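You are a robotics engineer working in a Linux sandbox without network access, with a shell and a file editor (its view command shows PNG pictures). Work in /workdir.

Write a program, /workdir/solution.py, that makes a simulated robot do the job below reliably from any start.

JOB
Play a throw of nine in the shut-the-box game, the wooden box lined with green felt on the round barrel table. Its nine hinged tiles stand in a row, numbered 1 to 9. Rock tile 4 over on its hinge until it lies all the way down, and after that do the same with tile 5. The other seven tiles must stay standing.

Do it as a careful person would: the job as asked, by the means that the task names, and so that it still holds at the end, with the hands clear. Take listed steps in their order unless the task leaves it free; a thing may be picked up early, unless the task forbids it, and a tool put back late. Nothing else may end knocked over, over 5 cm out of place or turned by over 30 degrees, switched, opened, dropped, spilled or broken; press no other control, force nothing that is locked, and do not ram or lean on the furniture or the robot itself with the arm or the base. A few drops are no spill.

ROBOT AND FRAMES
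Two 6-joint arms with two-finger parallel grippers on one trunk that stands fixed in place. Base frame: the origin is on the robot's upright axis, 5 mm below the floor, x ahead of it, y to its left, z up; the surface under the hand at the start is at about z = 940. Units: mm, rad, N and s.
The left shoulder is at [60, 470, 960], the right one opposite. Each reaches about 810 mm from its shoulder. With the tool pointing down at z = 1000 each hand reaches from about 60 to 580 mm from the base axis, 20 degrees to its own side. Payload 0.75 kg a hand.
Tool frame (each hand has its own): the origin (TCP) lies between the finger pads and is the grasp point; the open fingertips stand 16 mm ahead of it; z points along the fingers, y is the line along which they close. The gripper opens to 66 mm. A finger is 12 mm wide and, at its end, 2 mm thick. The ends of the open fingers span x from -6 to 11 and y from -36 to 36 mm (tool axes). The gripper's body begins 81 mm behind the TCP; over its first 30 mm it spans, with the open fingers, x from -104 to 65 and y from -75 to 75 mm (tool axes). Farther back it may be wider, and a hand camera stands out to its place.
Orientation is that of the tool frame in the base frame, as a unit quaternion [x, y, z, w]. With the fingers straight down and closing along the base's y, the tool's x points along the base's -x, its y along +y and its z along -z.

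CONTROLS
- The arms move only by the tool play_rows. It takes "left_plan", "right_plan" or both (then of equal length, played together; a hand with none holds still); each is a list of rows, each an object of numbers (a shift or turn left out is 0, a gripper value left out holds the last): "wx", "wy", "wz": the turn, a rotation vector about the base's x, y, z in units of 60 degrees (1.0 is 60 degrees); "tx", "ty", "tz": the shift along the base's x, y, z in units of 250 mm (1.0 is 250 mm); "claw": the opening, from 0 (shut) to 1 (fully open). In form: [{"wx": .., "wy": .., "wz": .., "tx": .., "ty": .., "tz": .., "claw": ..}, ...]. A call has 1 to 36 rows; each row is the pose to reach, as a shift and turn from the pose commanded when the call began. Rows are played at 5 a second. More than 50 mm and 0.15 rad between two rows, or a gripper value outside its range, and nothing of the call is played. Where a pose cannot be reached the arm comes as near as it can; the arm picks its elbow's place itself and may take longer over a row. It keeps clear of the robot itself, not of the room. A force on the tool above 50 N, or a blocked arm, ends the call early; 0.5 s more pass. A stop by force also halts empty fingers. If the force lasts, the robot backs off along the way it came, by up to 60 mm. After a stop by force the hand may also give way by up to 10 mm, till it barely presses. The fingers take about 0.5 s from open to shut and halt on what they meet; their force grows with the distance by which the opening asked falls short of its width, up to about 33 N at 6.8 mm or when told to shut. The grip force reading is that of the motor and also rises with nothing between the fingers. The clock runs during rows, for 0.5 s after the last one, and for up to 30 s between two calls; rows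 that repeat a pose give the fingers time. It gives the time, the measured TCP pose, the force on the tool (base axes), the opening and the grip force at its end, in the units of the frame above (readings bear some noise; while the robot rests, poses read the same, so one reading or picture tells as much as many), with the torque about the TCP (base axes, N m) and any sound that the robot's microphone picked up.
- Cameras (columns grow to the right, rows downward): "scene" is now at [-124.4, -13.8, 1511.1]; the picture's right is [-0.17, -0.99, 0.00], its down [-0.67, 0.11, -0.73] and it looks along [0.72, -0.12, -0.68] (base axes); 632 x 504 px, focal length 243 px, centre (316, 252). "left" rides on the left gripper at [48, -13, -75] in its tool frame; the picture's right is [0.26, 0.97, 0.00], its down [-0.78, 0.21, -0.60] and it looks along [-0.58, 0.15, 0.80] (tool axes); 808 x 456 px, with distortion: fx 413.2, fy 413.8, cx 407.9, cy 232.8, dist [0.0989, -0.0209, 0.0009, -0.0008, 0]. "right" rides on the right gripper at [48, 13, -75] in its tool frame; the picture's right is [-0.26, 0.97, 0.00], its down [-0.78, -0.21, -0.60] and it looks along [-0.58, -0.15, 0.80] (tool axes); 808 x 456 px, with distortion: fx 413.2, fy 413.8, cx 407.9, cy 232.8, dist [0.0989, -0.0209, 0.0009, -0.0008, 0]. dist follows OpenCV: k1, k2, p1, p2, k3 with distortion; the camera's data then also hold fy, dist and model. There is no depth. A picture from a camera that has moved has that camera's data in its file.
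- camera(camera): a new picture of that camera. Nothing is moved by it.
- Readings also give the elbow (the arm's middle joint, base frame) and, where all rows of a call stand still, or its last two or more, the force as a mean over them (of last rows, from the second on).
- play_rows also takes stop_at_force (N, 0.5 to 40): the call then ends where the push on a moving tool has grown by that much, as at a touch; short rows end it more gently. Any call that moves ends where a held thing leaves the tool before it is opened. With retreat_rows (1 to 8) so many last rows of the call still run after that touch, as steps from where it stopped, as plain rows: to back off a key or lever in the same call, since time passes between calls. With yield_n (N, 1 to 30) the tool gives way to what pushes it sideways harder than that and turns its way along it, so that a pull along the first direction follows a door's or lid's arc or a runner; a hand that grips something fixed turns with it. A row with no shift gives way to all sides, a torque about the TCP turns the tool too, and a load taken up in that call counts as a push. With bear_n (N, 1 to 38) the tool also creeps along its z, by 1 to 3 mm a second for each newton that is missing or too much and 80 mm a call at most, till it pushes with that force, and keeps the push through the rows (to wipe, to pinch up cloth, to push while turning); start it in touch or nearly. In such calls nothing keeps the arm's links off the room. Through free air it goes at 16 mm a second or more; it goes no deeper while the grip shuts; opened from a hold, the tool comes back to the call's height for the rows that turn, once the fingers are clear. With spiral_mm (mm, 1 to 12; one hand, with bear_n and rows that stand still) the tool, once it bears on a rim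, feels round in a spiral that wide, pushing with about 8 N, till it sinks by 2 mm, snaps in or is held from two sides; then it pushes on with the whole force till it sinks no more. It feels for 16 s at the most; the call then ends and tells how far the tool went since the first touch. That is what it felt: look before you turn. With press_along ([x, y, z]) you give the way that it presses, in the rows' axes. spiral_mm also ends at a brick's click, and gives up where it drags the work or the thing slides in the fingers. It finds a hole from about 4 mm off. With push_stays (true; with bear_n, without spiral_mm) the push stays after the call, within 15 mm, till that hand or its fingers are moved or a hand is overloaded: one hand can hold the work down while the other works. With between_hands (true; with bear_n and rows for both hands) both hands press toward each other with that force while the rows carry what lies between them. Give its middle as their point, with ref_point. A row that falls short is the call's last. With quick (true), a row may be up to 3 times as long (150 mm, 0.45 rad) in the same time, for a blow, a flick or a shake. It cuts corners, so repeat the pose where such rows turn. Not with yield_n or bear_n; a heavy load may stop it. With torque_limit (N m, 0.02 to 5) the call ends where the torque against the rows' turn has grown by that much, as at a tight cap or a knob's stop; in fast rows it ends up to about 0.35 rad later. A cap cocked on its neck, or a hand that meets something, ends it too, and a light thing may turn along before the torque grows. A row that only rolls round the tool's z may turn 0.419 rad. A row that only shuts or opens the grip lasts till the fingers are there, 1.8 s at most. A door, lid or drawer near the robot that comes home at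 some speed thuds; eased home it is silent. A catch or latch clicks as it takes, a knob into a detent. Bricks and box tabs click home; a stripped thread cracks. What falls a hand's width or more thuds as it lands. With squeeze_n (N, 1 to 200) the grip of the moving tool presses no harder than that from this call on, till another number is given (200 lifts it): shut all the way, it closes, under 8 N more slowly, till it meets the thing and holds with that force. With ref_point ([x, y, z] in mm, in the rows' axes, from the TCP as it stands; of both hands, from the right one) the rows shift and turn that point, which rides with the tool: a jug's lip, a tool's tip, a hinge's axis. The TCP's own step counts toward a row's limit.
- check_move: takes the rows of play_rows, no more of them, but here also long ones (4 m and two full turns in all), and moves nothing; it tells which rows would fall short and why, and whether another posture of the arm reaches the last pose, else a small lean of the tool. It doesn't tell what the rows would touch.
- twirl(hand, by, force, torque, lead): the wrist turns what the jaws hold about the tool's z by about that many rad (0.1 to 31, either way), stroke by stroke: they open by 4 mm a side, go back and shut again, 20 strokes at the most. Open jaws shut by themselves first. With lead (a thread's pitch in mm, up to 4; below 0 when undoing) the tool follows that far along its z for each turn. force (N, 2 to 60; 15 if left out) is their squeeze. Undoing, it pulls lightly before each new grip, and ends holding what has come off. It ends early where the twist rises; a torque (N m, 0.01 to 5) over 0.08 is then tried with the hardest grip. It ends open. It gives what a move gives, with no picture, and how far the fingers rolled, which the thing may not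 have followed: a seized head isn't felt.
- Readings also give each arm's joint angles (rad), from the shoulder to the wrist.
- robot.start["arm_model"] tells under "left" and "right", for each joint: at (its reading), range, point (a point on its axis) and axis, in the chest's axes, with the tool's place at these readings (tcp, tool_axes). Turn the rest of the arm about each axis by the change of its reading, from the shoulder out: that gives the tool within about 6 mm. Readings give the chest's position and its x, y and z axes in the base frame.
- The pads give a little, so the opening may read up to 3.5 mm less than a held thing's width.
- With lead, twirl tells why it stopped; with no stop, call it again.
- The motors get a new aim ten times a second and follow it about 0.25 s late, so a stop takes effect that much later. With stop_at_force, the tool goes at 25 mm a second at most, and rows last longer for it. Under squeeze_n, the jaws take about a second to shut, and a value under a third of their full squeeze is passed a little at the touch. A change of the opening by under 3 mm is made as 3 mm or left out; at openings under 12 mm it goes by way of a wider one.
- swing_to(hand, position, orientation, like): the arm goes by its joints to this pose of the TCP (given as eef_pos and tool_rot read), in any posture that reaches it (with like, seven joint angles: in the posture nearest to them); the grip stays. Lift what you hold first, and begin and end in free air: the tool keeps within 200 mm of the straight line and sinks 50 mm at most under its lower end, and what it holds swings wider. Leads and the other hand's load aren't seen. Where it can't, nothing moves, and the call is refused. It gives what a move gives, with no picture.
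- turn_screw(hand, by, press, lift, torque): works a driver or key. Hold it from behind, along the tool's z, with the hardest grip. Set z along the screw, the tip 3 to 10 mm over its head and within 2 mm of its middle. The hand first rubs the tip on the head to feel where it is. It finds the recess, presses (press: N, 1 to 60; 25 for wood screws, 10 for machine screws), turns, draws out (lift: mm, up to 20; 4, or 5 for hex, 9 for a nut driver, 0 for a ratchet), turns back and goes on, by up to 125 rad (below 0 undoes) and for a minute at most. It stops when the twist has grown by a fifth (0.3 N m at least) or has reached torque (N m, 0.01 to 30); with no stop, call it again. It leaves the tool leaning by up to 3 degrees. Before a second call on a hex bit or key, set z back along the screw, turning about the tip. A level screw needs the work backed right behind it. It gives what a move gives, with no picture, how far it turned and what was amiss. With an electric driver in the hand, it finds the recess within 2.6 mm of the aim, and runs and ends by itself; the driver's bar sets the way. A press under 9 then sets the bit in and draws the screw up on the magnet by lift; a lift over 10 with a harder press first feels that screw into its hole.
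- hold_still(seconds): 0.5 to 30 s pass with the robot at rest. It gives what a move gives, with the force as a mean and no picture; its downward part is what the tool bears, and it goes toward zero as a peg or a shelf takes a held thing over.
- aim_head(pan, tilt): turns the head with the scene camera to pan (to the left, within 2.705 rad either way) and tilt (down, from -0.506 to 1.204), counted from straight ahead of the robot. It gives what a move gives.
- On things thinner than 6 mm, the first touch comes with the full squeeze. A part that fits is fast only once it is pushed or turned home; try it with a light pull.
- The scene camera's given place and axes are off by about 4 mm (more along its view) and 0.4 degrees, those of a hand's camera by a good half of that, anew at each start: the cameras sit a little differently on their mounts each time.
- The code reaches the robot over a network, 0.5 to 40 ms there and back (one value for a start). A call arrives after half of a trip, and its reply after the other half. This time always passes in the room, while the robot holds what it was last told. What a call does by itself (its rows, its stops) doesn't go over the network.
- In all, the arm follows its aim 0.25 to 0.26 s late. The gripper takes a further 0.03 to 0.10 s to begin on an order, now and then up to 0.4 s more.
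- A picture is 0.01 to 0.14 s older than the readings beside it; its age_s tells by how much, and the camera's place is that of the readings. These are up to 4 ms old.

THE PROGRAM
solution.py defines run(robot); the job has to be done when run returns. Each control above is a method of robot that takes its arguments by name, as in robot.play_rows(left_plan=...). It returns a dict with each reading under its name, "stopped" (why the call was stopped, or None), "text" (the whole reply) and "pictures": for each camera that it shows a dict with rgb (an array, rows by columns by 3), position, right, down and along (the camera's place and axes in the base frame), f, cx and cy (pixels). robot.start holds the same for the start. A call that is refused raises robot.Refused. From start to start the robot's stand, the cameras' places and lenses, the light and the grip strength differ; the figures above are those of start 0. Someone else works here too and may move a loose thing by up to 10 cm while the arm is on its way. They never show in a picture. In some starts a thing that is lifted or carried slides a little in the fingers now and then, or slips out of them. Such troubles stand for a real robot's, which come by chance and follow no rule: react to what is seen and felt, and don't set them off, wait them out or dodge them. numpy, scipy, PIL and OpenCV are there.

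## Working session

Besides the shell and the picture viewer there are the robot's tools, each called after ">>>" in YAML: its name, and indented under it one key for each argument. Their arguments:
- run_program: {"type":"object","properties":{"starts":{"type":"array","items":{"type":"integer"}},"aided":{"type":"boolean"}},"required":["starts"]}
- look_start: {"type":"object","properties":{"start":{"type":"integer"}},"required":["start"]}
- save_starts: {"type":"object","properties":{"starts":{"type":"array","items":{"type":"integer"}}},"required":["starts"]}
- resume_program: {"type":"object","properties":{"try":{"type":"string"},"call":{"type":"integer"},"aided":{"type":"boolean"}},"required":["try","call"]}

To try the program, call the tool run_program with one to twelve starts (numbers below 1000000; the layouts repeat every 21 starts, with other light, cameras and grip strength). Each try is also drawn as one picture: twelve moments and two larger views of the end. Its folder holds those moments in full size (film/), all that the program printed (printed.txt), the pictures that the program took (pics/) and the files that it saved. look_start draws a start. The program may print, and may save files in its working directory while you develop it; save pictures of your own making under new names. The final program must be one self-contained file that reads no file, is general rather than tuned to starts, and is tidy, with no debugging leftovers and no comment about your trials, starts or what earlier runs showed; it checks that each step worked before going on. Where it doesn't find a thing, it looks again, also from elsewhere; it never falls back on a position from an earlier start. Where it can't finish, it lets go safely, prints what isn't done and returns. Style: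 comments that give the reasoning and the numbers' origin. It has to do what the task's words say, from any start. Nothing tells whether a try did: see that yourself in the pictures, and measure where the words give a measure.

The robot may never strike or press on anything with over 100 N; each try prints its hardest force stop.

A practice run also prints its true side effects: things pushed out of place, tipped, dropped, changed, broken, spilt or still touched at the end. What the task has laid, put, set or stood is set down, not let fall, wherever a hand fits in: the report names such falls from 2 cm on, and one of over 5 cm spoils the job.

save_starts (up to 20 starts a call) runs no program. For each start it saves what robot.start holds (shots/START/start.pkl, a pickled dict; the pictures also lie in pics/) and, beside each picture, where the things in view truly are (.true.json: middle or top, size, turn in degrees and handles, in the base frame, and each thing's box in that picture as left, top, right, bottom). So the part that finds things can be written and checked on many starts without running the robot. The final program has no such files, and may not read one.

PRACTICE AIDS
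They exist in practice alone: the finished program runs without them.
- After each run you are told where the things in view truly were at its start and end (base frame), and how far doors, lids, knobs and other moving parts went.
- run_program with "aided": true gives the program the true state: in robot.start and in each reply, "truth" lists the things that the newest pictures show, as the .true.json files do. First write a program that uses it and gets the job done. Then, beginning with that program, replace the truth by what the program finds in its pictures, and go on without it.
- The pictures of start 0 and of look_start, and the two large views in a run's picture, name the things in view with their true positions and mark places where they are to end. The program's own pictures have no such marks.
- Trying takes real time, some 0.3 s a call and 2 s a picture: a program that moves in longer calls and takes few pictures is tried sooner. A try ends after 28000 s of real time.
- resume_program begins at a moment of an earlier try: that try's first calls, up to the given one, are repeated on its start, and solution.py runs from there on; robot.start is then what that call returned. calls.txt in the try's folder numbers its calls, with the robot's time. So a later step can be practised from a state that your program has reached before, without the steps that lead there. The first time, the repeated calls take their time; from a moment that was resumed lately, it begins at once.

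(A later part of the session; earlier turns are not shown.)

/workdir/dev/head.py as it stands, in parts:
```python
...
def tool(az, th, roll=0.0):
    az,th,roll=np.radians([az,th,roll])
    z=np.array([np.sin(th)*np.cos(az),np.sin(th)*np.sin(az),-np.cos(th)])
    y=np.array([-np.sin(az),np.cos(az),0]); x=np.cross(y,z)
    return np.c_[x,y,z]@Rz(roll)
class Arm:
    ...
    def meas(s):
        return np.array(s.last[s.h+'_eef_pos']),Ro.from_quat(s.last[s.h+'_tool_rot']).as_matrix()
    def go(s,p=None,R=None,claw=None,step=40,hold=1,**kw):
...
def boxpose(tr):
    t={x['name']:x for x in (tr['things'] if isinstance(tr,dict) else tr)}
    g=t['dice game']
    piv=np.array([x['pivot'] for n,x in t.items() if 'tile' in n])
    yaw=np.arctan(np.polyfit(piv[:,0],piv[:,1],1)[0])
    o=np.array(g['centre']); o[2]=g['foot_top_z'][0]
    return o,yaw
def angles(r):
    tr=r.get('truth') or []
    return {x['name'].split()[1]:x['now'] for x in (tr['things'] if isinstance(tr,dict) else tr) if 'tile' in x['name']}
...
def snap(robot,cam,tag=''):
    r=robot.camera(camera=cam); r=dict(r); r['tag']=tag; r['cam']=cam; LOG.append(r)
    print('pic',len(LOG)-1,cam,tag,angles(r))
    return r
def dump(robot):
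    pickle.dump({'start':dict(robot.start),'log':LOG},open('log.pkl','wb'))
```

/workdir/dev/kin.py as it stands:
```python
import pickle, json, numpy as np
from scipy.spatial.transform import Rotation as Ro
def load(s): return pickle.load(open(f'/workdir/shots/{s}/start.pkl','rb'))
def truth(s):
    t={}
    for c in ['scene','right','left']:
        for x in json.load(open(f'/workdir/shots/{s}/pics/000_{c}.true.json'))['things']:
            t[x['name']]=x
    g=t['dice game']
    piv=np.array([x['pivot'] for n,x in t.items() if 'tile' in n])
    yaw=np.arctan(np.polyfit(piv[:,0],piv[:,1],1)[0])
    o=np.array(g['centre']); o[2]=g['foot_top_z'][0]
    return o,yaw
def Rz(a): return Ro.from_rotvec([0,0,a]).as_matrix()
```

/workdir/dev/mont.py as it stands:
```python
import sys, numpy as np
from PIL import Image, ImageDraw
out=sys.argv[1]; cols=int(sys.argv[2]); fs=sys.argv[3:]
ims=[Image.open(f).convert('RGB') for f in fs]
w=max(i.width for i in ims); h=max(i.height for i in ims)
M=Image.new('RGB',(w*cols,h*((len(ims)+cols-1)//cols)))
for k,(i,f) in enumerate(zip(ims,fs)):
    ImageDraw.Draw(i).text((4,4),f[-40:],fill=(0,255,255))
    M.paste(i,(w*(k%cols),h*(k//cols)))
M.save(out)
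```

View /tmp/z.png

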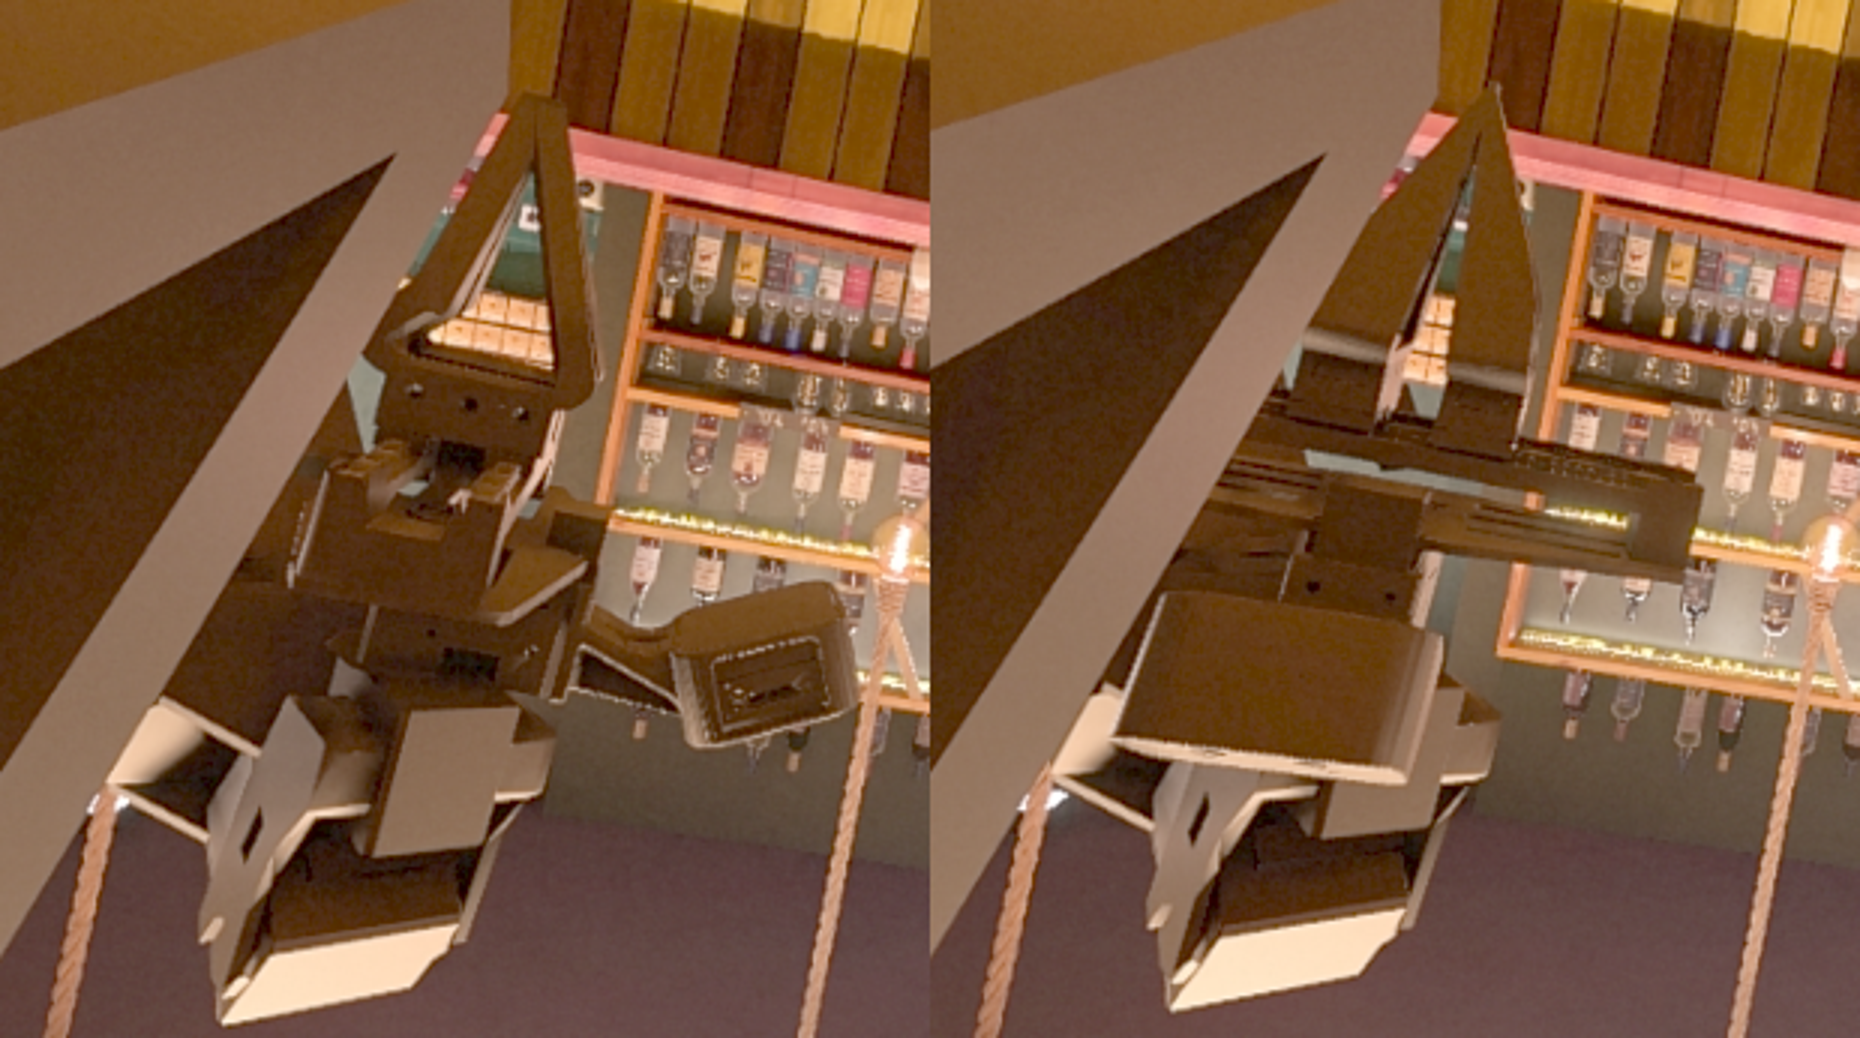

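```bash
cd /workdir; cat > dev/tr.py <<'E'
import sys; sys.path.insert(0,'/workdir/dev')
from kin import *
import cv2
from scipy.optimize import least_squares
np.set_printoptions(precision=2,suppress=True,linewidth=160)
N={'one':1,'two':2,'three':3,'four':4,'five':5,'six':6,'seven':7,'eight':8,'nine':9}
def camR(p): 
    M=np.c_[p['right'],p['down'],p['along']]; u,_,v=np.linalg.svd(M); return u@v
def proj(p,Pc):
    x=Pc[:,0]/Pc[:,2]; y=Pc[:,1]/Pc[:,2]
    if 'dist' in p:
        k1,k2,p1,p2,k3=p['dist']; r2=x*x+y*y; f=1+k1*r2+k2*r2**2+k3*r2**3
        x,y=x*f+2*p1*x*y+p2*(r2+2*x*x), y*f+p1*(r2+2*y*y)+2*p2*x*y
    return np.c_[p['f']*x+p['cx'],p.get('fy',p['f'])*y+p['cy']]
def tilepts(n,ang,dims):
    w,t0,t1,l0,l1=dims
    a=np.radians(20-ang); u=np.array([0,np.sin(a),np.cos(a)]); v=np.array([0,np.cos(a),-np.sin(a)])
    return np.array([np.array([34*(n-5)+i*w/2,60,22])+u*l+v*t for i in(-1,1) for l in(l0,l1) for t in(t0,t1)])
def bbox(uv): return np.r_[uv.min(0),uv.max(0)]
def res_pic(p,things,o,yaw,x,dims):
    R=Ro.from_rotvec(x[:3]).as_matrix()@camR(p); c=np.array(p['position'])+x[3:]
    B=Rz(yaw); out=[]
    for t in things:
        if 'box' not in t: continue
        if 'tile' in t['name']: P=o+tilepts(N[t['name'].split()[1]],t['now'],dims)@B.T
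        elif t['name'] in('die','dice game'):
            s=np.array(t['size'])/2
            P=np.array([[i,j,k] for i in(-1,1) for j in(-1,1) for k in(-1,1)])*s
            P=(np.array(t['centre'])+P@Rz(np.radians(t['yaw'])).T) if t['name']=='die' else o+[0,0,15]+P@B.T
        else: continue
        Pc=(P-c)@R
        if Pc[:,2].min()<20: continue
        b=np.array(t['box'],float); r=bbox(proj(p,Pc))-b
        ok=(b>-30)&(b<np.array([840,490,840,490]))
        out+=list(r[ok]*(1 if 'tile' in t['name'] else .5))
    return np.array(out)
if __name__=='__main__':
    D=[]
    for s in range(20):
        d=load(s); o,yaw=truth(s)
        D.append((d['pictures']['right'],json.load(open(f'/workdir/shots/{s}/pics/000_right.true.json'))['things'],o,yaw))
    L=pickle.load(open('/workdir/runs/002_start1/log.pkl','rb'))['log']; o,yaw=truth(1)
    for k in (5,6): D.append((L[k]['pictures'][L[k]['cam']],L[k]['truth'],o,yaw))
    f=lambda z:np.concatenate([res_pic(*d,z[5+6*i:11+6*i],z[:5]) for i,d in enumerate(D)])
    z=least_squares(f,np.r_[30,-4,4,-4,46,np.zeros(6*len(D))],loss='soft_l1',x_scale=np.r_[np.ones(5),np.tile([.01,.01,.01,1,1,1],len(D))])
    print(z.x[:5],np.sqrt(np.mean(z.fun**2)))
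    for i in range(len(D)):
        x=z.x[5+6*i:11+6*i]; print(i,np.degrees(x[:3]),x[3:],np.std(res_pic(*D[i],x,z.x[:5])).round(2))
E
python3 dev/tr.py
```

```text
[23.37  2.97 10.94 -3.63 47.22] 5.126941801991539
0 [-1.84  2.1  -1.99] [ 1.73  5.27 20.48] 0.86
1 [-4.04  0.63 -7.15] [-13.98  54.43  63.57] 7.3
2 [-2.6   0.57 -2.52] [-7.29 20.64 20.86] 5.36
3 [-3.5   6.35 -0.93] [-10.21  28.48  54.54] 6.34
4 [-0.8   1.08 -1.86] [-3.03  9.89 18.33] 6.53
5 [0.91 5.41 1.88] [-2.24  4.73 30.35] 7.12
6 [1.23 3.14 0.03] [-2.38  9.32 17.73] 1.09
7 [-3.77 -1.59  2.06] [-18.88  21.47  32.5 ] 5.46
8 [-2.49  3.95 -0.59] [ 1.87  8.43 35.01] 3.81
9 [-3.07  0.82 -0.45] [-4.85 22.61 28.03] 2.84
10 [-2.37  2.8   1.42] [-12.6   20.11  43.34] 6.41
11 [-1.45  0.18  3.84] [-12.02  12.33  21.35] 3.47
12 [-1.84  1.25  4.25] [-2.86  5.11 16.99] 4.79
13 [ 0.18  0.34 -0.35] [-6.1   6.72 16.58] 0.63
14 [3.74 3.55 1.23] [ -5.75 -37.52   2.7 ] 10.23
15 [ 0.89 -0.92 -2.02] [-16.39  15.86  23.62] 0.81
16 [-4.93  7.86 -3.32] [ 0.72 43.49 82.14] 9.12
17 [-2.11  2.82 -1.45] [-12.39  27.15  40.2 ] 4.59
18 [0.06 3.48 0.9 ] [ 1.19  4.44 28.96] 4.03
19 [-1.02  2.08  4.27] [-0.04  0.02 15.69] 0.7
20 [  4.8   21.59 -18.11] [ 53.63 -17.11  33.99] nan
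21 [-15.27 -17.94  -1.64] [ 5.59 -7.77 70.07] nan
numpy/_core/_methods.py:222: RuntimeWarning: Degrees of freedom <= 0 for slice
  ret = _var(a, axis=axis, dtype=dtype, out=out, ddof=ddof,
numpy/_core/_methods.py:180: RuntimeWarning: invalid value encountered in divide
  arrmean = um.true_divide(arrmean, div, out=arrmean,
numpy/_core/_methods.py:214: RuntimeWarning: invalid value encountered in scalar divide
  ret = ret.dtype.type(ret / rcount)
```

```bash
cd /workdir; python3 - <<'E'
import pickle, json
L=pickle.load(open('/workdir/runs/002_start1/log.pkl','rb'))['log']
print(L[5]['truth'][:2]); print(L[5]['pictures']['right'].keys())
for s in (0,2,6):
    for t in json.load(open(f'/workdir/shots/{s}/pics/000_right.true.json'))['things']: print(s,t['name'],t.get('box'))
E
```

```text
[{'name': 'number four tile', 'centre': [577.0, -9.0, 981.0], 'handles': [[577.0, -4.0, 995.0]], 'moves': 'turns', 'axis': [1.0, 0.04, 0.0], 'pivot': [578.0, -16.0, 961.0], 'now': -0.0, 'shut_open': [0.0, 105.0]}, {'name': 'number five tile', 'centre': [611.0, -7.0, 981.0], 'handles': [[611.0, -2.0, 995.0]], 'moves': 'turns', 'axis': [1.0, 0.04, 0.0], 'pivot': [612.0, -15.0, 961.0], 'now': -0.0, 'shut_open': [0.0, 105.0]}]
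dict_keys(['position', 'right', 'down', 'along', 'f', 'cx', 'cy', 'fy', 'dist', 'model', 'age_s', 'rgb'])
0 number four tile [557, 327, 601, 387]
0 number five tile [558, 350, 600, 409]
0 number one tile [556, 242, 607, 304]
0 number two tile [557, 273, 605, 335]
0 number three tile [557, 301, 603, 363]
0 die [435, 328, 457, 354]
0 cork coaster None
0 dice game [363, 206, 621, 467]
0 number six tile [558, 371, 598, 430]
0 die [467, 381, 486, 403]
0 number seven tile [558, 391, 597, 448]
2 number four tile [609, 317, 661, 377]
2 number five tile [611, 340, 660, 398]
2 number one tile None
2 cork coaster None
2 number two tile [606, 266, 634, 310]
2 number three tile [608, 293, 658, 353]
2 die [483, 327, 506, 352]
2 dice game [410, 207, 668, 460]
2 number six tile [612, 360, 660, 418]
2 die [518, 375, 539, 397]
6 number four tile [533, 318, 575, 374]
6 number five tile [535, 341, 575, 397]
6 cork coaster [833, 92, 844, 105]
6 number one tile [529, 234, 576, 292]
6 number two tile [530, 265, 576, 321]
6 number three tile [532, 293, 575, 349]
6 die [418, 325, 439, 349]
6 dice game [346, 198, 592, 465]
6 number six tile [536, 363, 574, 417]
6 die [450, 377, 469, 399]
6 number seven tile [537, 383, 574, 437]
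6 table menu [817, 301, 843, 334]
```

```bash
cd /workdir; cat > dev/e2.py <<'E'
def run(robot):
    o,yaw=boxpose(robot.start['truth']); B=Rz(yaw); print(o,np.degrees(yaw))
    r=Arm(robot,'right'); l=Arm(robot,'left')
    W=lambda *p:o+B@np.array(p,float)
    def tip(a,p,R,**k): return a.go(W(*p)-16*R[:,2],R,**k)
    az=42
    tip(r,(-130,-60,140),tool(az,30)); snap(robot,'right','a')
    tip(r,(-90,-30,120),tool(az,35)); snap(robot,'right','b')
    tip(r,(-60,20,100),tool(az,40)); snap(robot,'right','c')
    tip(r,(-30,-20,100),tool(70,40)); snap(robot,'right','d')
    R=tool(az,55)
    tip(r,(-70,30,90),R); snap(robot,'right','e')
    tip(r,(-70,30,90),R,claw=0,hold=4); snap(robot,'right','f')
    tip(l,(-110,170,110),tool(-50,35)); snap(robot,'left','g')
    tip(r,(-30,90,85),R); snap(robot,'right','h'); snap(robot,'left','h'); snap(robot,'scene','h')
    dump(robot)
E
cat dev/head.py dev/e2.py > solution.py
```

```text
(no output)
```

>>> run_program:
  starts: [1]
  aided: true

```text
start 1: the program ran to its end; ended at 14 s after 18 calls; force stops 0; side effects: dice box four was not taken as far as it goes; dice box five was not taken as far as it goes; picture: runs/003_start1/film.png
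truly, at the start (base frame, mm): number four tile middle [577.0, -9.0, 981.0], turned to -0.0 degrees (shut 0.0, open 105.0); number five tile middle [611.0, -7.0, 981.0], turned to -0.0 degrees (shut 0.0, open 105.0); cork coaster middle [410.0, 237.0, 940.0], turned -178.0 degrees; number one tile middle [475.0, -13.0, 981.0], turned to -0.0 degrees (shut 0.0, open 105.0); number two tile middle [509.0, -12.0, 981.0], turned to -0.0 degrees (shut 0.0, open 105.0); number three tile middle [543.0, -10.0, 981.0], turned to -0.0 degrees (shut 0.0, open 105.0); die middle [576.0, -126.0, 955.0], turned -153.0 degrees; dice game middle [614.0, -75.0, 954.0], turned 2.0 degrees; number six tile middle [645.0, -6.0, 981.0], turned to -0.0 degrees (shut 0.0, open 105.0)
truly, at the end (base frame, mm): number four tile middle [577.0, -9.0, 981.0], turned to -0.0 degrees (shut 0.0, open 105.0); number five tile middle [611.0, -7.0, 981.0], turned to -0.0 degrees (shut 0.0, open 105.0); number three tile middle [543.0, -10.0, 981.0], turned to -0.0 degrees (shut 0.0, open 105.0); number two tile middle [509.0, -12.0, 981.0], turned to -0.0 degrees (shut 0.0, open 105.0); number one tile middle [475.0, -13.0, 981.0], turned to -0.0 degrees (shut 0.0, open 105.0); number six tile middle [645.0, -6.0, 981.0], turned to -0.0 degrees (shut 0.0, open 105.0); number seven tile middle [679.0, -4.0, 981.0], turned to -0.0 degrees (shut 0.0, open 105.0); dice game middle [614.0, -75.0, 954.0], turned 2.0 degrees; die middle [576.0, -126.0, 955.0], turned -153.0 degrees; number eight tile middle [713.0, -3.0, 981.0], turned to -0.0 degrees (shut 0.0, open 105.0); die middle [666.0, -102.0, 955.0], turned -113.0 degrees; number nine tile middle [747.0, -1.0, 981.0], turned to -0.0 degrees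 (shut 0.0, open 105.0); cork coaster middle [410.0, 237.0, 940.0], turned -178.0 degrees; table menu middle [648.0, 297.0, 1017.0], turned -148.0 degrees; cork coaster middle [774.0, 173.0, 940.0], turned -178.0 degrees
truly, parts that move: number four tile turns from 0 (shut) to 105 (open) degrees: -0 at the start, -0 to -0 on the way, -0 at the end; number five tile turns from 0 (shut) to 105 (open) degrees: -0 at the start, -0 to -0 on the way, -0 at the end; number one tile turns from 0 (shut) to 105 (open) degrees: -0 at the start, -0 to -0 on the way, -0 at the end; number two tile turns from 0 (shut) to 105 (open) degrees: -0 at the start, -0 to -0 on the way, -0 at the end; number three tile turns from 0 (shut) to 105 (open) degrees: -0 at the start, -0 to -0 on the way, -0 at the end; number six tile turns from 0 (shut) to 105 (open) degrees: -0 at the start, -0 to -0 on the way, -0 at the end; number seven tile turns from 0 (shut) to 105 (open) degrees: -0 at the start, -0 to -0 on the way, -0 at the end; number eight tile turns from 0 (shut) to 105 (open) degrees: -0 at the start, -0 to -0 on the way, -0 at the end
 -0.0, 'five': -0.0, 'one': -0.0, 'two': -0.0, 'three': -0.0, 'six': -0.0, 'seven': -0.0, 'eight': -0.0, 'nine': -0.0}
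right cmd [ 518.6 -115.2 1072.1] err [-3.  -2.7 -1.5] rot [0.1 1.2 0.5] F [-15.9, -11.5, -7.0] stop None q [0.632, 0.374, 0.0, 1.134, 0.087, 1.044, -0.127] []
pic 1 right b {'four': -0.0, 'five': -0.0, 'two': -0.0, 'one': -0.0, 'three': -0.0, 'six': -0.0, 'seven': -0.0, 'eight': -0.0, 'nine': -0.0}
right cmd [ 545.5  -64.6 1051.3] err [-3.  -4.4 -2.6] rot [0.1 1.5 0.5] F [-17.5, -15.2, -6.6] stop None q [0.675, 0.527, 0.0, 0.995, 0.07, 0.942, -0.084] []
pic 2 right c {'four': -0.0, 'five': -0.0, 'three': -0.0, 'two': -0.0, 'one': -0.0, 'six': -0.0, 'seven': -0.0, 'eight': -0.0, 'nine': -0.0}
right cmd [ 581.4 -106.  1051.3] err [-1.2 -2.8 -4.4] rot [0.2 1.3 0.6] F [-28.1, -14.3, -11.1] stop None q [0.463, 0.719, 0.0, 0.672, 0.499, 1.265, -0.792] []
pic 3 right d {'four': -0.0, 'five': -0.0, 'three': -0.0, 'two': -0.0, 'six': -0.0, 'one': -0.0, 'seven': -0.0, 'eight': -0.0, 'nine': -0.0}
right cmd [ 533.   -57.  1038.2] err [  1.7  -2.2 -22.6] rot [-0.9  2.3  0.6] F [18.6, 13.5, 2.9] stop None q [0.7, 0.426, 0.0, 1.388, 0.106, 0.412, -0.113] []
pic 4 right e {'four': -0.0, 'five': -0.0, 'two': -0.0, 'three': -0.0, 'one': -0.0, 'six': -0.0, 'seven': -0.0, 'eight': -0.0, 'nine': -0.0}
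right cmd [ 533.   -57.  1038.2] err [  1.3  -2.4 -22.5] rot [-1.   2.1  0.6] F [13.4, 10.3, -0.9] stop None q [0.702, 0.424, 0.0, 1.391, 0.103, 0.412, -0.11] []
pic 5 right f {'four': -0.0, 'five': -0.0, 'two': -0.0, 'three': -0.0, 'one': -0.0, 'six': -0.0, 'seven': -0.0, 'eight': -0.0, 'nine': -0.0}
left cmd [ 490.5   96.9 1062.1] err [-1.6  1.   3.7] rot [-0.5  0.6 -0.7] F [1.6, -3.2, 7.5] stop None q [0.667, 0.339, 0.0, 1.213, 0.161, 0.998, -0.258] []
pic 6 left g {'four': -0.0, 'five': -0.0, 'two': -0.0, 'three': -0.0, 'one': -0.0, 'six': -0.0, 'seven': -0.0, 'eight': -0.0, 'nine': -0.0}
right cmd [ 570.2    4.8 1033.2] err [-2.2 -5.6 -5.6] rot [-0.   1.   0.5] F [-19.3, -19.3, -6.3] stop None q [0.744, 0.654, 0.0, 0.974, 0.01, 0.565, 0.0] []
pic 7 right h {'four': -0.0, 'five': -0.0, 'three': -0.0, 'two': -0.0, 'one': -0.0, 'six': -0.0, 'seven': -0.0, 'eight': -0.0, 'nine': -0.0}
pic 8 left h {'four': -0.0, 'five': -0.0, 'three': -0.0, 'two': -0.0, 'one': -0.0, 'six': -0.0, 'seven': -0.0, 'eight': -0.0, 'nine': -0.0}
pic 9 scene h {'four': -0.0, 'five': -0.0, 'three': -0.0, 'two': -0.0, 'one': -0.0, 'six': -0.0, 'seven': -0.0, 'eight': -0.0, 'nine': -0.0}
```

```bash
cd /workdir/runs/003_start1/pics; ls *.png; python3 /workdir/dev/mont.py /tmp/m.png 2 $(ls *right.png *left.png | grep -v ^000 | sort | tail -8)
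```

```text
000_left.png
000_right.png
000_scene.png
002_right.png
004_right.png
006_right.png
009_right.png
011_right.png
013_right.png
016_left.png
018_right.png
019_left.png
020_scene.png
```

View /tmp/m.png

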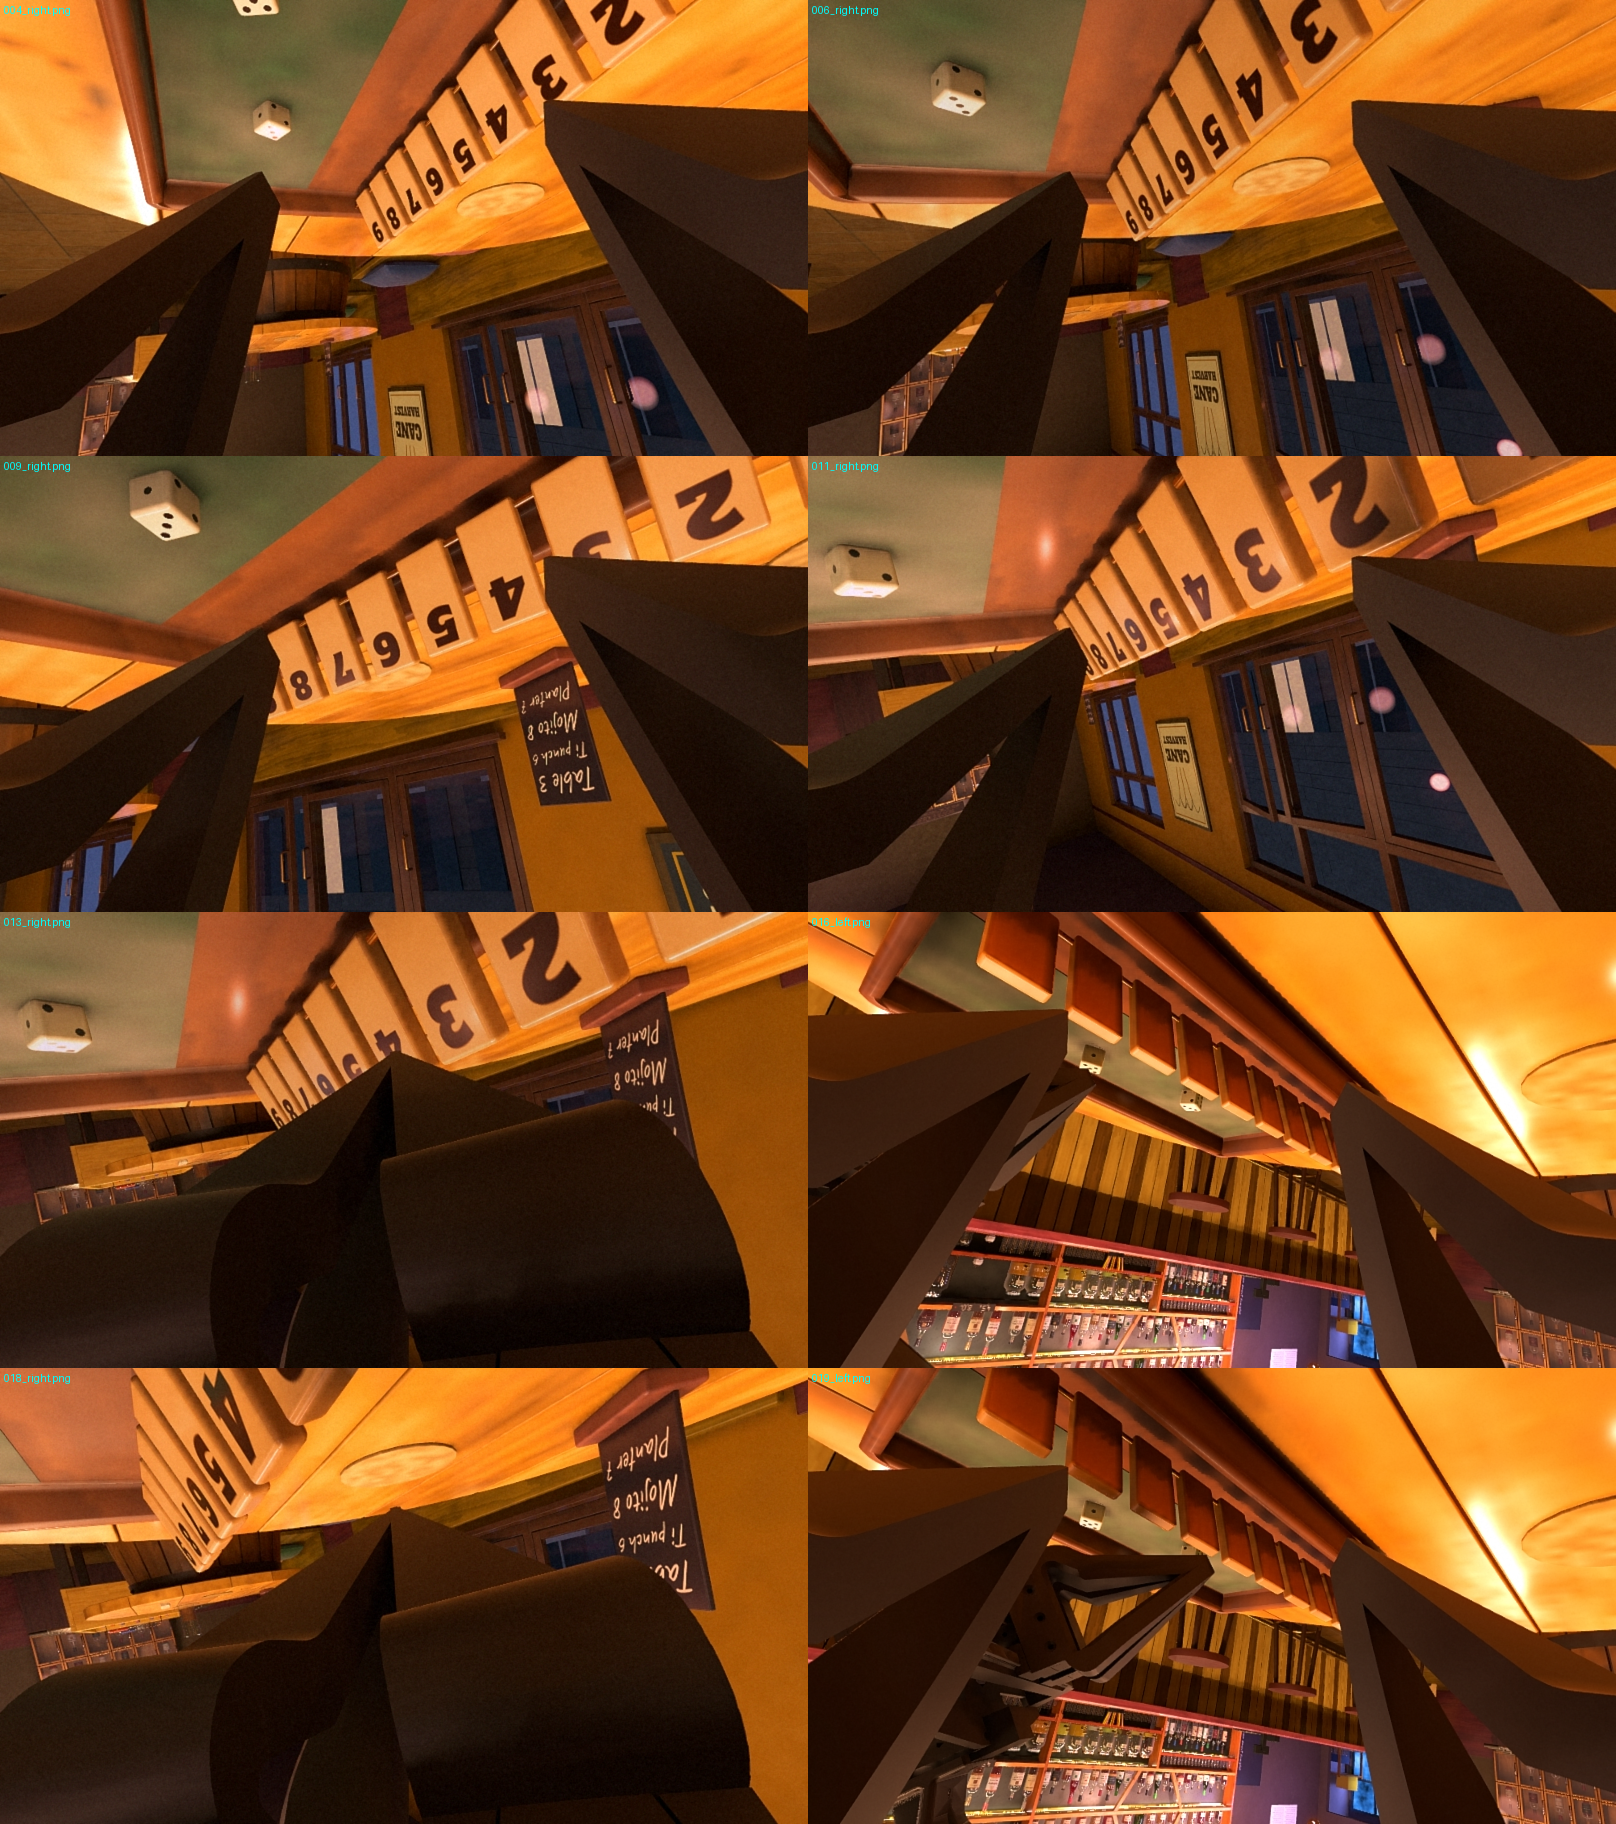

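```bash
cd /workdir; cat > dev/e3.py <<'E'
def run(robot):
    o,yaw=np.array([614.,-75,939]),np.radians(2.4); B=Rz(yaw)
    r=Arm(robot,'right')
    W=lambda *p:o+B@np.array(p,float)
    R=tool(42,55); r.p=W(-30,90,85)-16*R[:,2]; r.R=R
    def tip(a,p,R,**k):
        x=a.go(W(*p)-16*R[:,2],R,**k); mp,mR=a.meas()
        print('   tip',B.T@(mp+16*mR[:,2]-o),angles(x)); return x
    for p in [(-24,100,85),(-24,100,75),(-24,100,68)]:
        tip(r,p,R)
    snap(robot,'left');snap(robot,'right')
    for y in (90,80,70,60,50,40,30):
        tip(r,(-30,y,68),R)
        if y in (70,50,30): snap(robot,'left')
    robot.hold_still(seconds=1)
    snap(robot,'right')
    dump(robot)
E
cat dev/head.py dev/e3.py > solution.py
```

```text
(no output)
```

>>> resume_program:
  try: "003_start1"
  call: 18
  aided: true

```text
start 1: the program ran to its end; ended at 25 s after 17 calls; force stops 0; side effects: dice box three is still touched; dice box four was not taken as far as it goes; dice box five was not taken as far as it goes; picture: runs/004_start1/film.png
truly, at the start (base frame, mm): number four tile middle [577.0, -9.0, 981.0], turned to -0.0 degrees (shut 0.0, open 105.0); number five tile middle [611.0, -7.0, 981.0], turned to -0.0 degrees (shut 0.0, open 105.0); cork coaster middle [410.0, 237.0, 940.0], turned -178.0 degrees; number one tile middle [475.0, -13.0, 981.0], turned to -0.0 degrees (shut 0.0, open 105.0); number two tile middle [509.0, -12.0, 981.0], turned to -0.0 degrees (shut 0.0, open 105.0); number three tile middle [543.0, -10.0, 981.0], turned to -0.0 degrees (shut 0.0, open 105.0); die middle [576.0, -126.0, 955.0], turned -153.0 degrees; dice game middle [614.0, -75.0, 954.0], turned 2.0 degrees; number six tile middle [645.0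, -6.0, 981.0], turned to -0.0 degrees (shut 0.0, open 105.0)
truly, at the end (base frame, mm): number four tile middle [576.0, -60.0, 981.0], turned to -0.0 degrees (shut 0.0, open 105.0); number five tile middle [609.0, -53.0, 981.0], turned to -0.0 degrees (shut 0.0, open 105.0); number three tile middle [542.0, -67.0, 981.0], turned to 0.2 degrees (shut 0.0, open 105.0); number two tile middle [509.0, -74.0, 981.0], turned to -0.0 degrees (shut 0.0, open 105.0); number six tile middle [642.0, -46.0, 981.0], turned to -0.0 degrees (shut 0.0, open 105.0); number one tile middle [476.0, -81.0, 981.0], turned to -0.0 degrees (shut 0.0, open 105.0); number seven tile middle [675.0, -39.0, 981.0], turned to -0.0 degrees (shut 0.0, open 105.0); dice game middle [623.0, -119.0, 954.0], turned 12.0 degrees; number eight tile middle [709.0, -32.0, 981.0], turned to -0.0 degrees (shut 0.0, open 105.0); die middle [594.0, -176.0, 955.0], turned -143.0 degrees; die middle [678.0, -137.0, 955.0], turned -103.0 degrees; number nine tile middle [742.0, -24.0, 981.0], turned to -0.0 degrees (shut 0.0, open 105.0); cork coaster middle [410.0, 237.0, 940.0], turned -178.0 degrees; table menu middle [648.0, 297.0, 1017.0], turned -148.0 degrees; cork coaster middle [774.0, 173.0, 940.0], turned -178.0 degrees
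truly, parts that move: number four tile turns from 0 (shut) to 105 (open) degrees: -0 at the start, -0 to -0 on the way, -0 at the end; number five tile turns from 0 (shut) to 105 (open) degrees: -0 at the start, -0 to -0 on the way, -0 at the end; number one tile turns from 0 (shut) to 105 (open) degrees: -0 at the start, -0 to -0 on the way, -0 at the end; number two tile turns from 0 (shut) to 105 (open) degrees: -0 at the start, -0 to -0 on the way, -0 at the end; number three tile turns from 0 (shut) to 105 (open) degrees: -0 at the start, -0 to 0.2 on the way, 0.2 at the end; number six tile turns from 0 (shut) to 105 (open) degrees: -0 at the start, -0 to -0 on the way, -0 at the end; number seven tile turns from 0 (shut) to 105 (open) degrees: -0 at the start, -0 to -0 on the way, -0 at the end; number eight tile turns from 0 (shut) to 105 (open) degrees: -0 at the start, -0 to -0 on the way, -0 at the end
'one': -0.0, 'seven': -0.0, 'eight': -0.0, 'nine': -0.0}
right cmd [ 570.9   -5.1 1016.2] err [ -4.4   4.8 -14.3] rot [-0.3  1.   1.2] F [19.7, 21.5, 6.5] stop None q [0.744, 0.665, 0.0, 1.038, 0.028, 0.496, -0.023] []
   tip [-34.6  85.2  53.5] {'four': -0.0, 'five': -0.0, 'three': 0.0, 'two': -0.0, 'six': -0.0, 'one': -0.0, 'seven': -0.0, 'eight': -0.0, 'nine': -0.0}
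right cmd [ 571.4  -15.1 1016.2] err [ -6.1   7.2 -13.9] rot [-0.1  1.2  1.3] F [18.1, 20.8, 4.6] stop None q [0.733, 0.639, 0.0, 1.084, 0.056, 0.478, -0.054] []
   tip [-36.1  77.7  53.9] {'four': -0.0, 'five': -0.0, 'three': 0.0, 'two': -0.0, 'six': -0.0, 'one': -0.0, 'seven': -0.0, 'eight': -0.0, 'nine': -0.0}
pic 2 left  {'four': -0.0, 'five': -0.0, 'three': 0.0, 'two': -0.0, 'six': -0.0, 'one': -0.0, 'seven': -0.0, 'eight': -0.0, 'nine': -0.0}
right cmd [ 571.8  -25.1 1016.2] err [ -5.6   6.  -13.5] rot [-0.3  1.3  1.3] F [18.0, 20.4, 6.2] stop None q [0.716, 0.611, 0.0, 1.131, 0.087, 0.461, -0.091] []
   tip [-35.7  66.4  54.3] {'four': -0.0, 'five': -0.0, 'three': 0.1, 'two': -0.0, 'six': -0.0, 'one': -0.0, 'seven': -0.0, 'eight': -0.0, 'nine': -0.0}
right cmd [ 572.2  -35.1 1016.2] err [ -5.5   6.  -13.3] rot [-0.3  1.3  1.3] F [17.9, 19.3, 4.8] stop None q [0.702, 0.588, 0.0, 1.171, 0.117, 0.447, -0.127] []
   tip [-35.6  56.4  54.5] {'four': -0.0, 'five': -0.0, 'three': 0.1, 'two': -0.0, 'six': -0.0, 'one': -0.0, 'seven': -0.0, 'eight': -0.0, 'nine': -0.0}
pic 3 left  {'four': -0.0, 'five': -0.0, 'three': 0.1, 'two': -0.0, 'six': -0.0, 'one': -0.0, 'seven': -0.0, 'eight': -0.0, 'nine': -0.0}
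right cmd [ 572.6  -45.1 1016.2] err [ -5.    5.6 -12.9] rot [-0.1  1.2  1.3] F [18.2, 17.7, 5.2] stop None q [0.684, 0.564, 0.0, 1.211, 0.154, 0.431, -0.171] []
   tip [-35.2  46.   54.9] {'four': -0.0, 'five': -0.0, 'three': 0.1, 'two': -0.0, 'six': -0.0, 'one': -0.0, 'seven': -0.0, 'eight': -0.0, 'nine': -0.0}
right cmd [ 573.   -55.1 1016.2] err [ -5.    6.8 -12.6] rot [-0.   1.3  1.4] F [17.4, 17.6, 4.9] stop None q [0.668, 0.545, 0.0, 1.244, 0.192, 0.419, -0.216] []
   tip [-35.1  37.2  55.2] {'four': -0.0, 'five': -0.0, 'three': 0.1, 'two': -0.0, 'six': -0.0, 'one': -0.0, 'seven': -0.0, 'eight': -0.0, 'nine': -0.0}
pic 4 left  {'four': -0.0, 'five': -0.0, 'three': 0.1, 'two': -0.0, 'six': -0.0, 'one': -0.0, 'seven': -0.0, 'eight': -0.0, 'nine': -0.0}
pic 5 right  {'four': -0.0, 'five': -0.0, 'three': 0.2, 'two': -0.0, 'six': -0.0, 'one': -0.0, 'seven': -0.0, 'eight': -0.0, 'nine': -0.0}
```

```bash
cd /workdir/runs/004_start1; cut -c1-220 printed.txt | head -20; cd pics; ls *.png; python3 /workdir/dev/mont.py /tmp/m.png 2 $(ls *right.png *left.png | sort | tail -6)
```

```text
right cmd [ 576.1   15.1 1033.2] err [-2.2 -5.9 -5.3] rot [-0.   0.9  0.6] F [-21.8, -20.2, -6.1] stop None q [0.75, 0.71, 0.0, 0.876, 0.0, 0.609, 0.01] []
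   tip [-26.7  94.3  79.6] {'four': -0.0, 'five': -0.0, 'three': -0.0, 'two': -0.0, 'six': -0.0, 'one': -0.0, 'seven': -0.0, 'eight': -0.0, 'nine': -0.0}
right cmd [ 576.1   15.1 1023.2] err [-1.6 -4.8  0.3] rot [0.2 0.5 0.7] F [5.4, 4.8, 7.3] stop None q [0.752, 0.712, 0.0, 0.89, -0.002, 0.585, 0.012] []
   tip [-26.   95.4  75.3] {'four': -0.0, 'five': -0.0, 'three': -0.0, 'two': -0.0, 'six': -0.0, 'one': -0.0, 'seven': -0.0, 'eight': -0.0, 'nine': -0.0}
right cmd [ 576.1   15.1 1016.2] err [-1.5 -4.6  0.3] rot [0.2 0.5 0.7] F [6.1, 4.0, 7.3] stop None q [0.75, 0.714, 0.0, 0.909, -0.002, 0.564, 0.012] []
   tip [-25.9  95.6  68.3] {'four': -0.0, 'five': -0.0, 'three': -0.0, 'two': -0.0, 'six': -0.0, 'one': -0.0, 'seven': -0.0, 'eight': -0.0, 'nine': -0.0}
pic 0 left  {'four': -0.0, 'five': -0.0, 'three': -0.0, 'two': -0.0, 'six': -0.0, 'one': -0.0, 'seven': -0.0, 'eight': -0.0, 'nine': -0.0}
pic 1 right  {'four': -0.0, 'five': -0.0, 'three': -0.0, 'two': -0.0, 'six': -0.0, 'one': -0.0, 'seven': -0.0, 'eight': -0.0, 'nine': -0.0}
right cmd [ 570.5    4.9 1016.2] err [ -0.1   1.3 -14.6] rot [-0.4  0.9  0.8] F [21.3, 21.2, 6.0] stop None q [0.75, 0.696, 0.0, 0.984, 0.0, 0.518, 0.005] []
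   tip [-30.3  91.4  53.2] {'four': -0.0, 'five': -0.0, 'three': 0.0, 'two': -0.0, 'six': -0.0, 'one': -0.0, 'seven': -0.0, 'eight': -0.0, 'nine': -0.0}
right cmd [ 570.9   -5.1 1016.2] err [ -4.4   4.8 -14.3] rot [-0.3  1.   1.2] F [19.7, 21.5, 6.5] stop None q [0.744, 0.665, 0.0, 1.038, 0.028, 0.496, -0.023] []
   tip [-34.6  85.2  53.5] {'four': -0.0, 'five': -0.0, 'three': 0.0, 'two': -0.0, 'six': -0.0, 'one': -0.0, 'seven': -0.0, 'eight': -0.0, 'nine': -0.0}
right cmd [ 571.4  -15.1 1016.2] err [ -6.1   7.2 -13.9] rot [-0.1  1.2  1.3] F [18.1, 20.8, 4.6] stop None q [0.733, 0.639, 0.0, 1.084, 0.056, 0.478, -0.054] []
   tip [-36.1  77.7  53.9] {'four': -0.0, 'five': -0.0, 'three': 0.0, 'two': -0.0, 'six': -0.0, 'one': -0.0, 'seven': -0.0, 'eight': -0.0, 'nine': -0.0}
pic 2 left  {'four': -0.0, 'five': -0.0, 'three': 0.0, 'two': -0.0, 'six': -0.0, 'one': -0.0, 'seven': -0.0, 'eight': -0.0, 'nine': -0.0}
right cmd [ 571.8  -25.1 1016.2] err [ -5.6   6.  -13.5] rot [-0.3  1.3  1.3] F [18.0, 20.4, 6.2] stop None q [0.716, 0.611, 0.0, 1.131, 0.087, 0.461, -0.091] []
   tip [-35.7  66.4  54.3] {'four': -0.0, 'five': -0.0, 'three': 0.1, 'two': -0.0, 'six': -0.0, 'one': -0.0, 'seven': -0.0, 'eight': -0.0, 'nine': -0.0}
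right cmd [ 572.2  -35.1 1016.2] err [ -5.5   6.  -13.3] rot [-0.3  1.3  1.3] F [17.9, 19.3, 4.8] stop None q [0.702, 0.588, 0.0, 1.171, 0.117, 0.447, -0.127] []
   tip [-35.6  56.4  54.5] {'four': -0.0, 'five': -0.0, 'three': 0.1, 'two': -0.0, 'six': -0.0, 'one': -0.0, 'seven': -0.0, 'eight': -0.0, 'nine': -0.0}
pic 3 left  {'four': -0.0, 'five': -0.0, 'three': 0.1, 'two': -0.0, 'six': -0.0, 'one': -0.0, 'seven': -0.0, 'eight': -0.0, 'nine': -0.0}
021_scene.png
025_left.png
026_right.png
031_left.png
034_left.png
037_left.png
040_right.png
```

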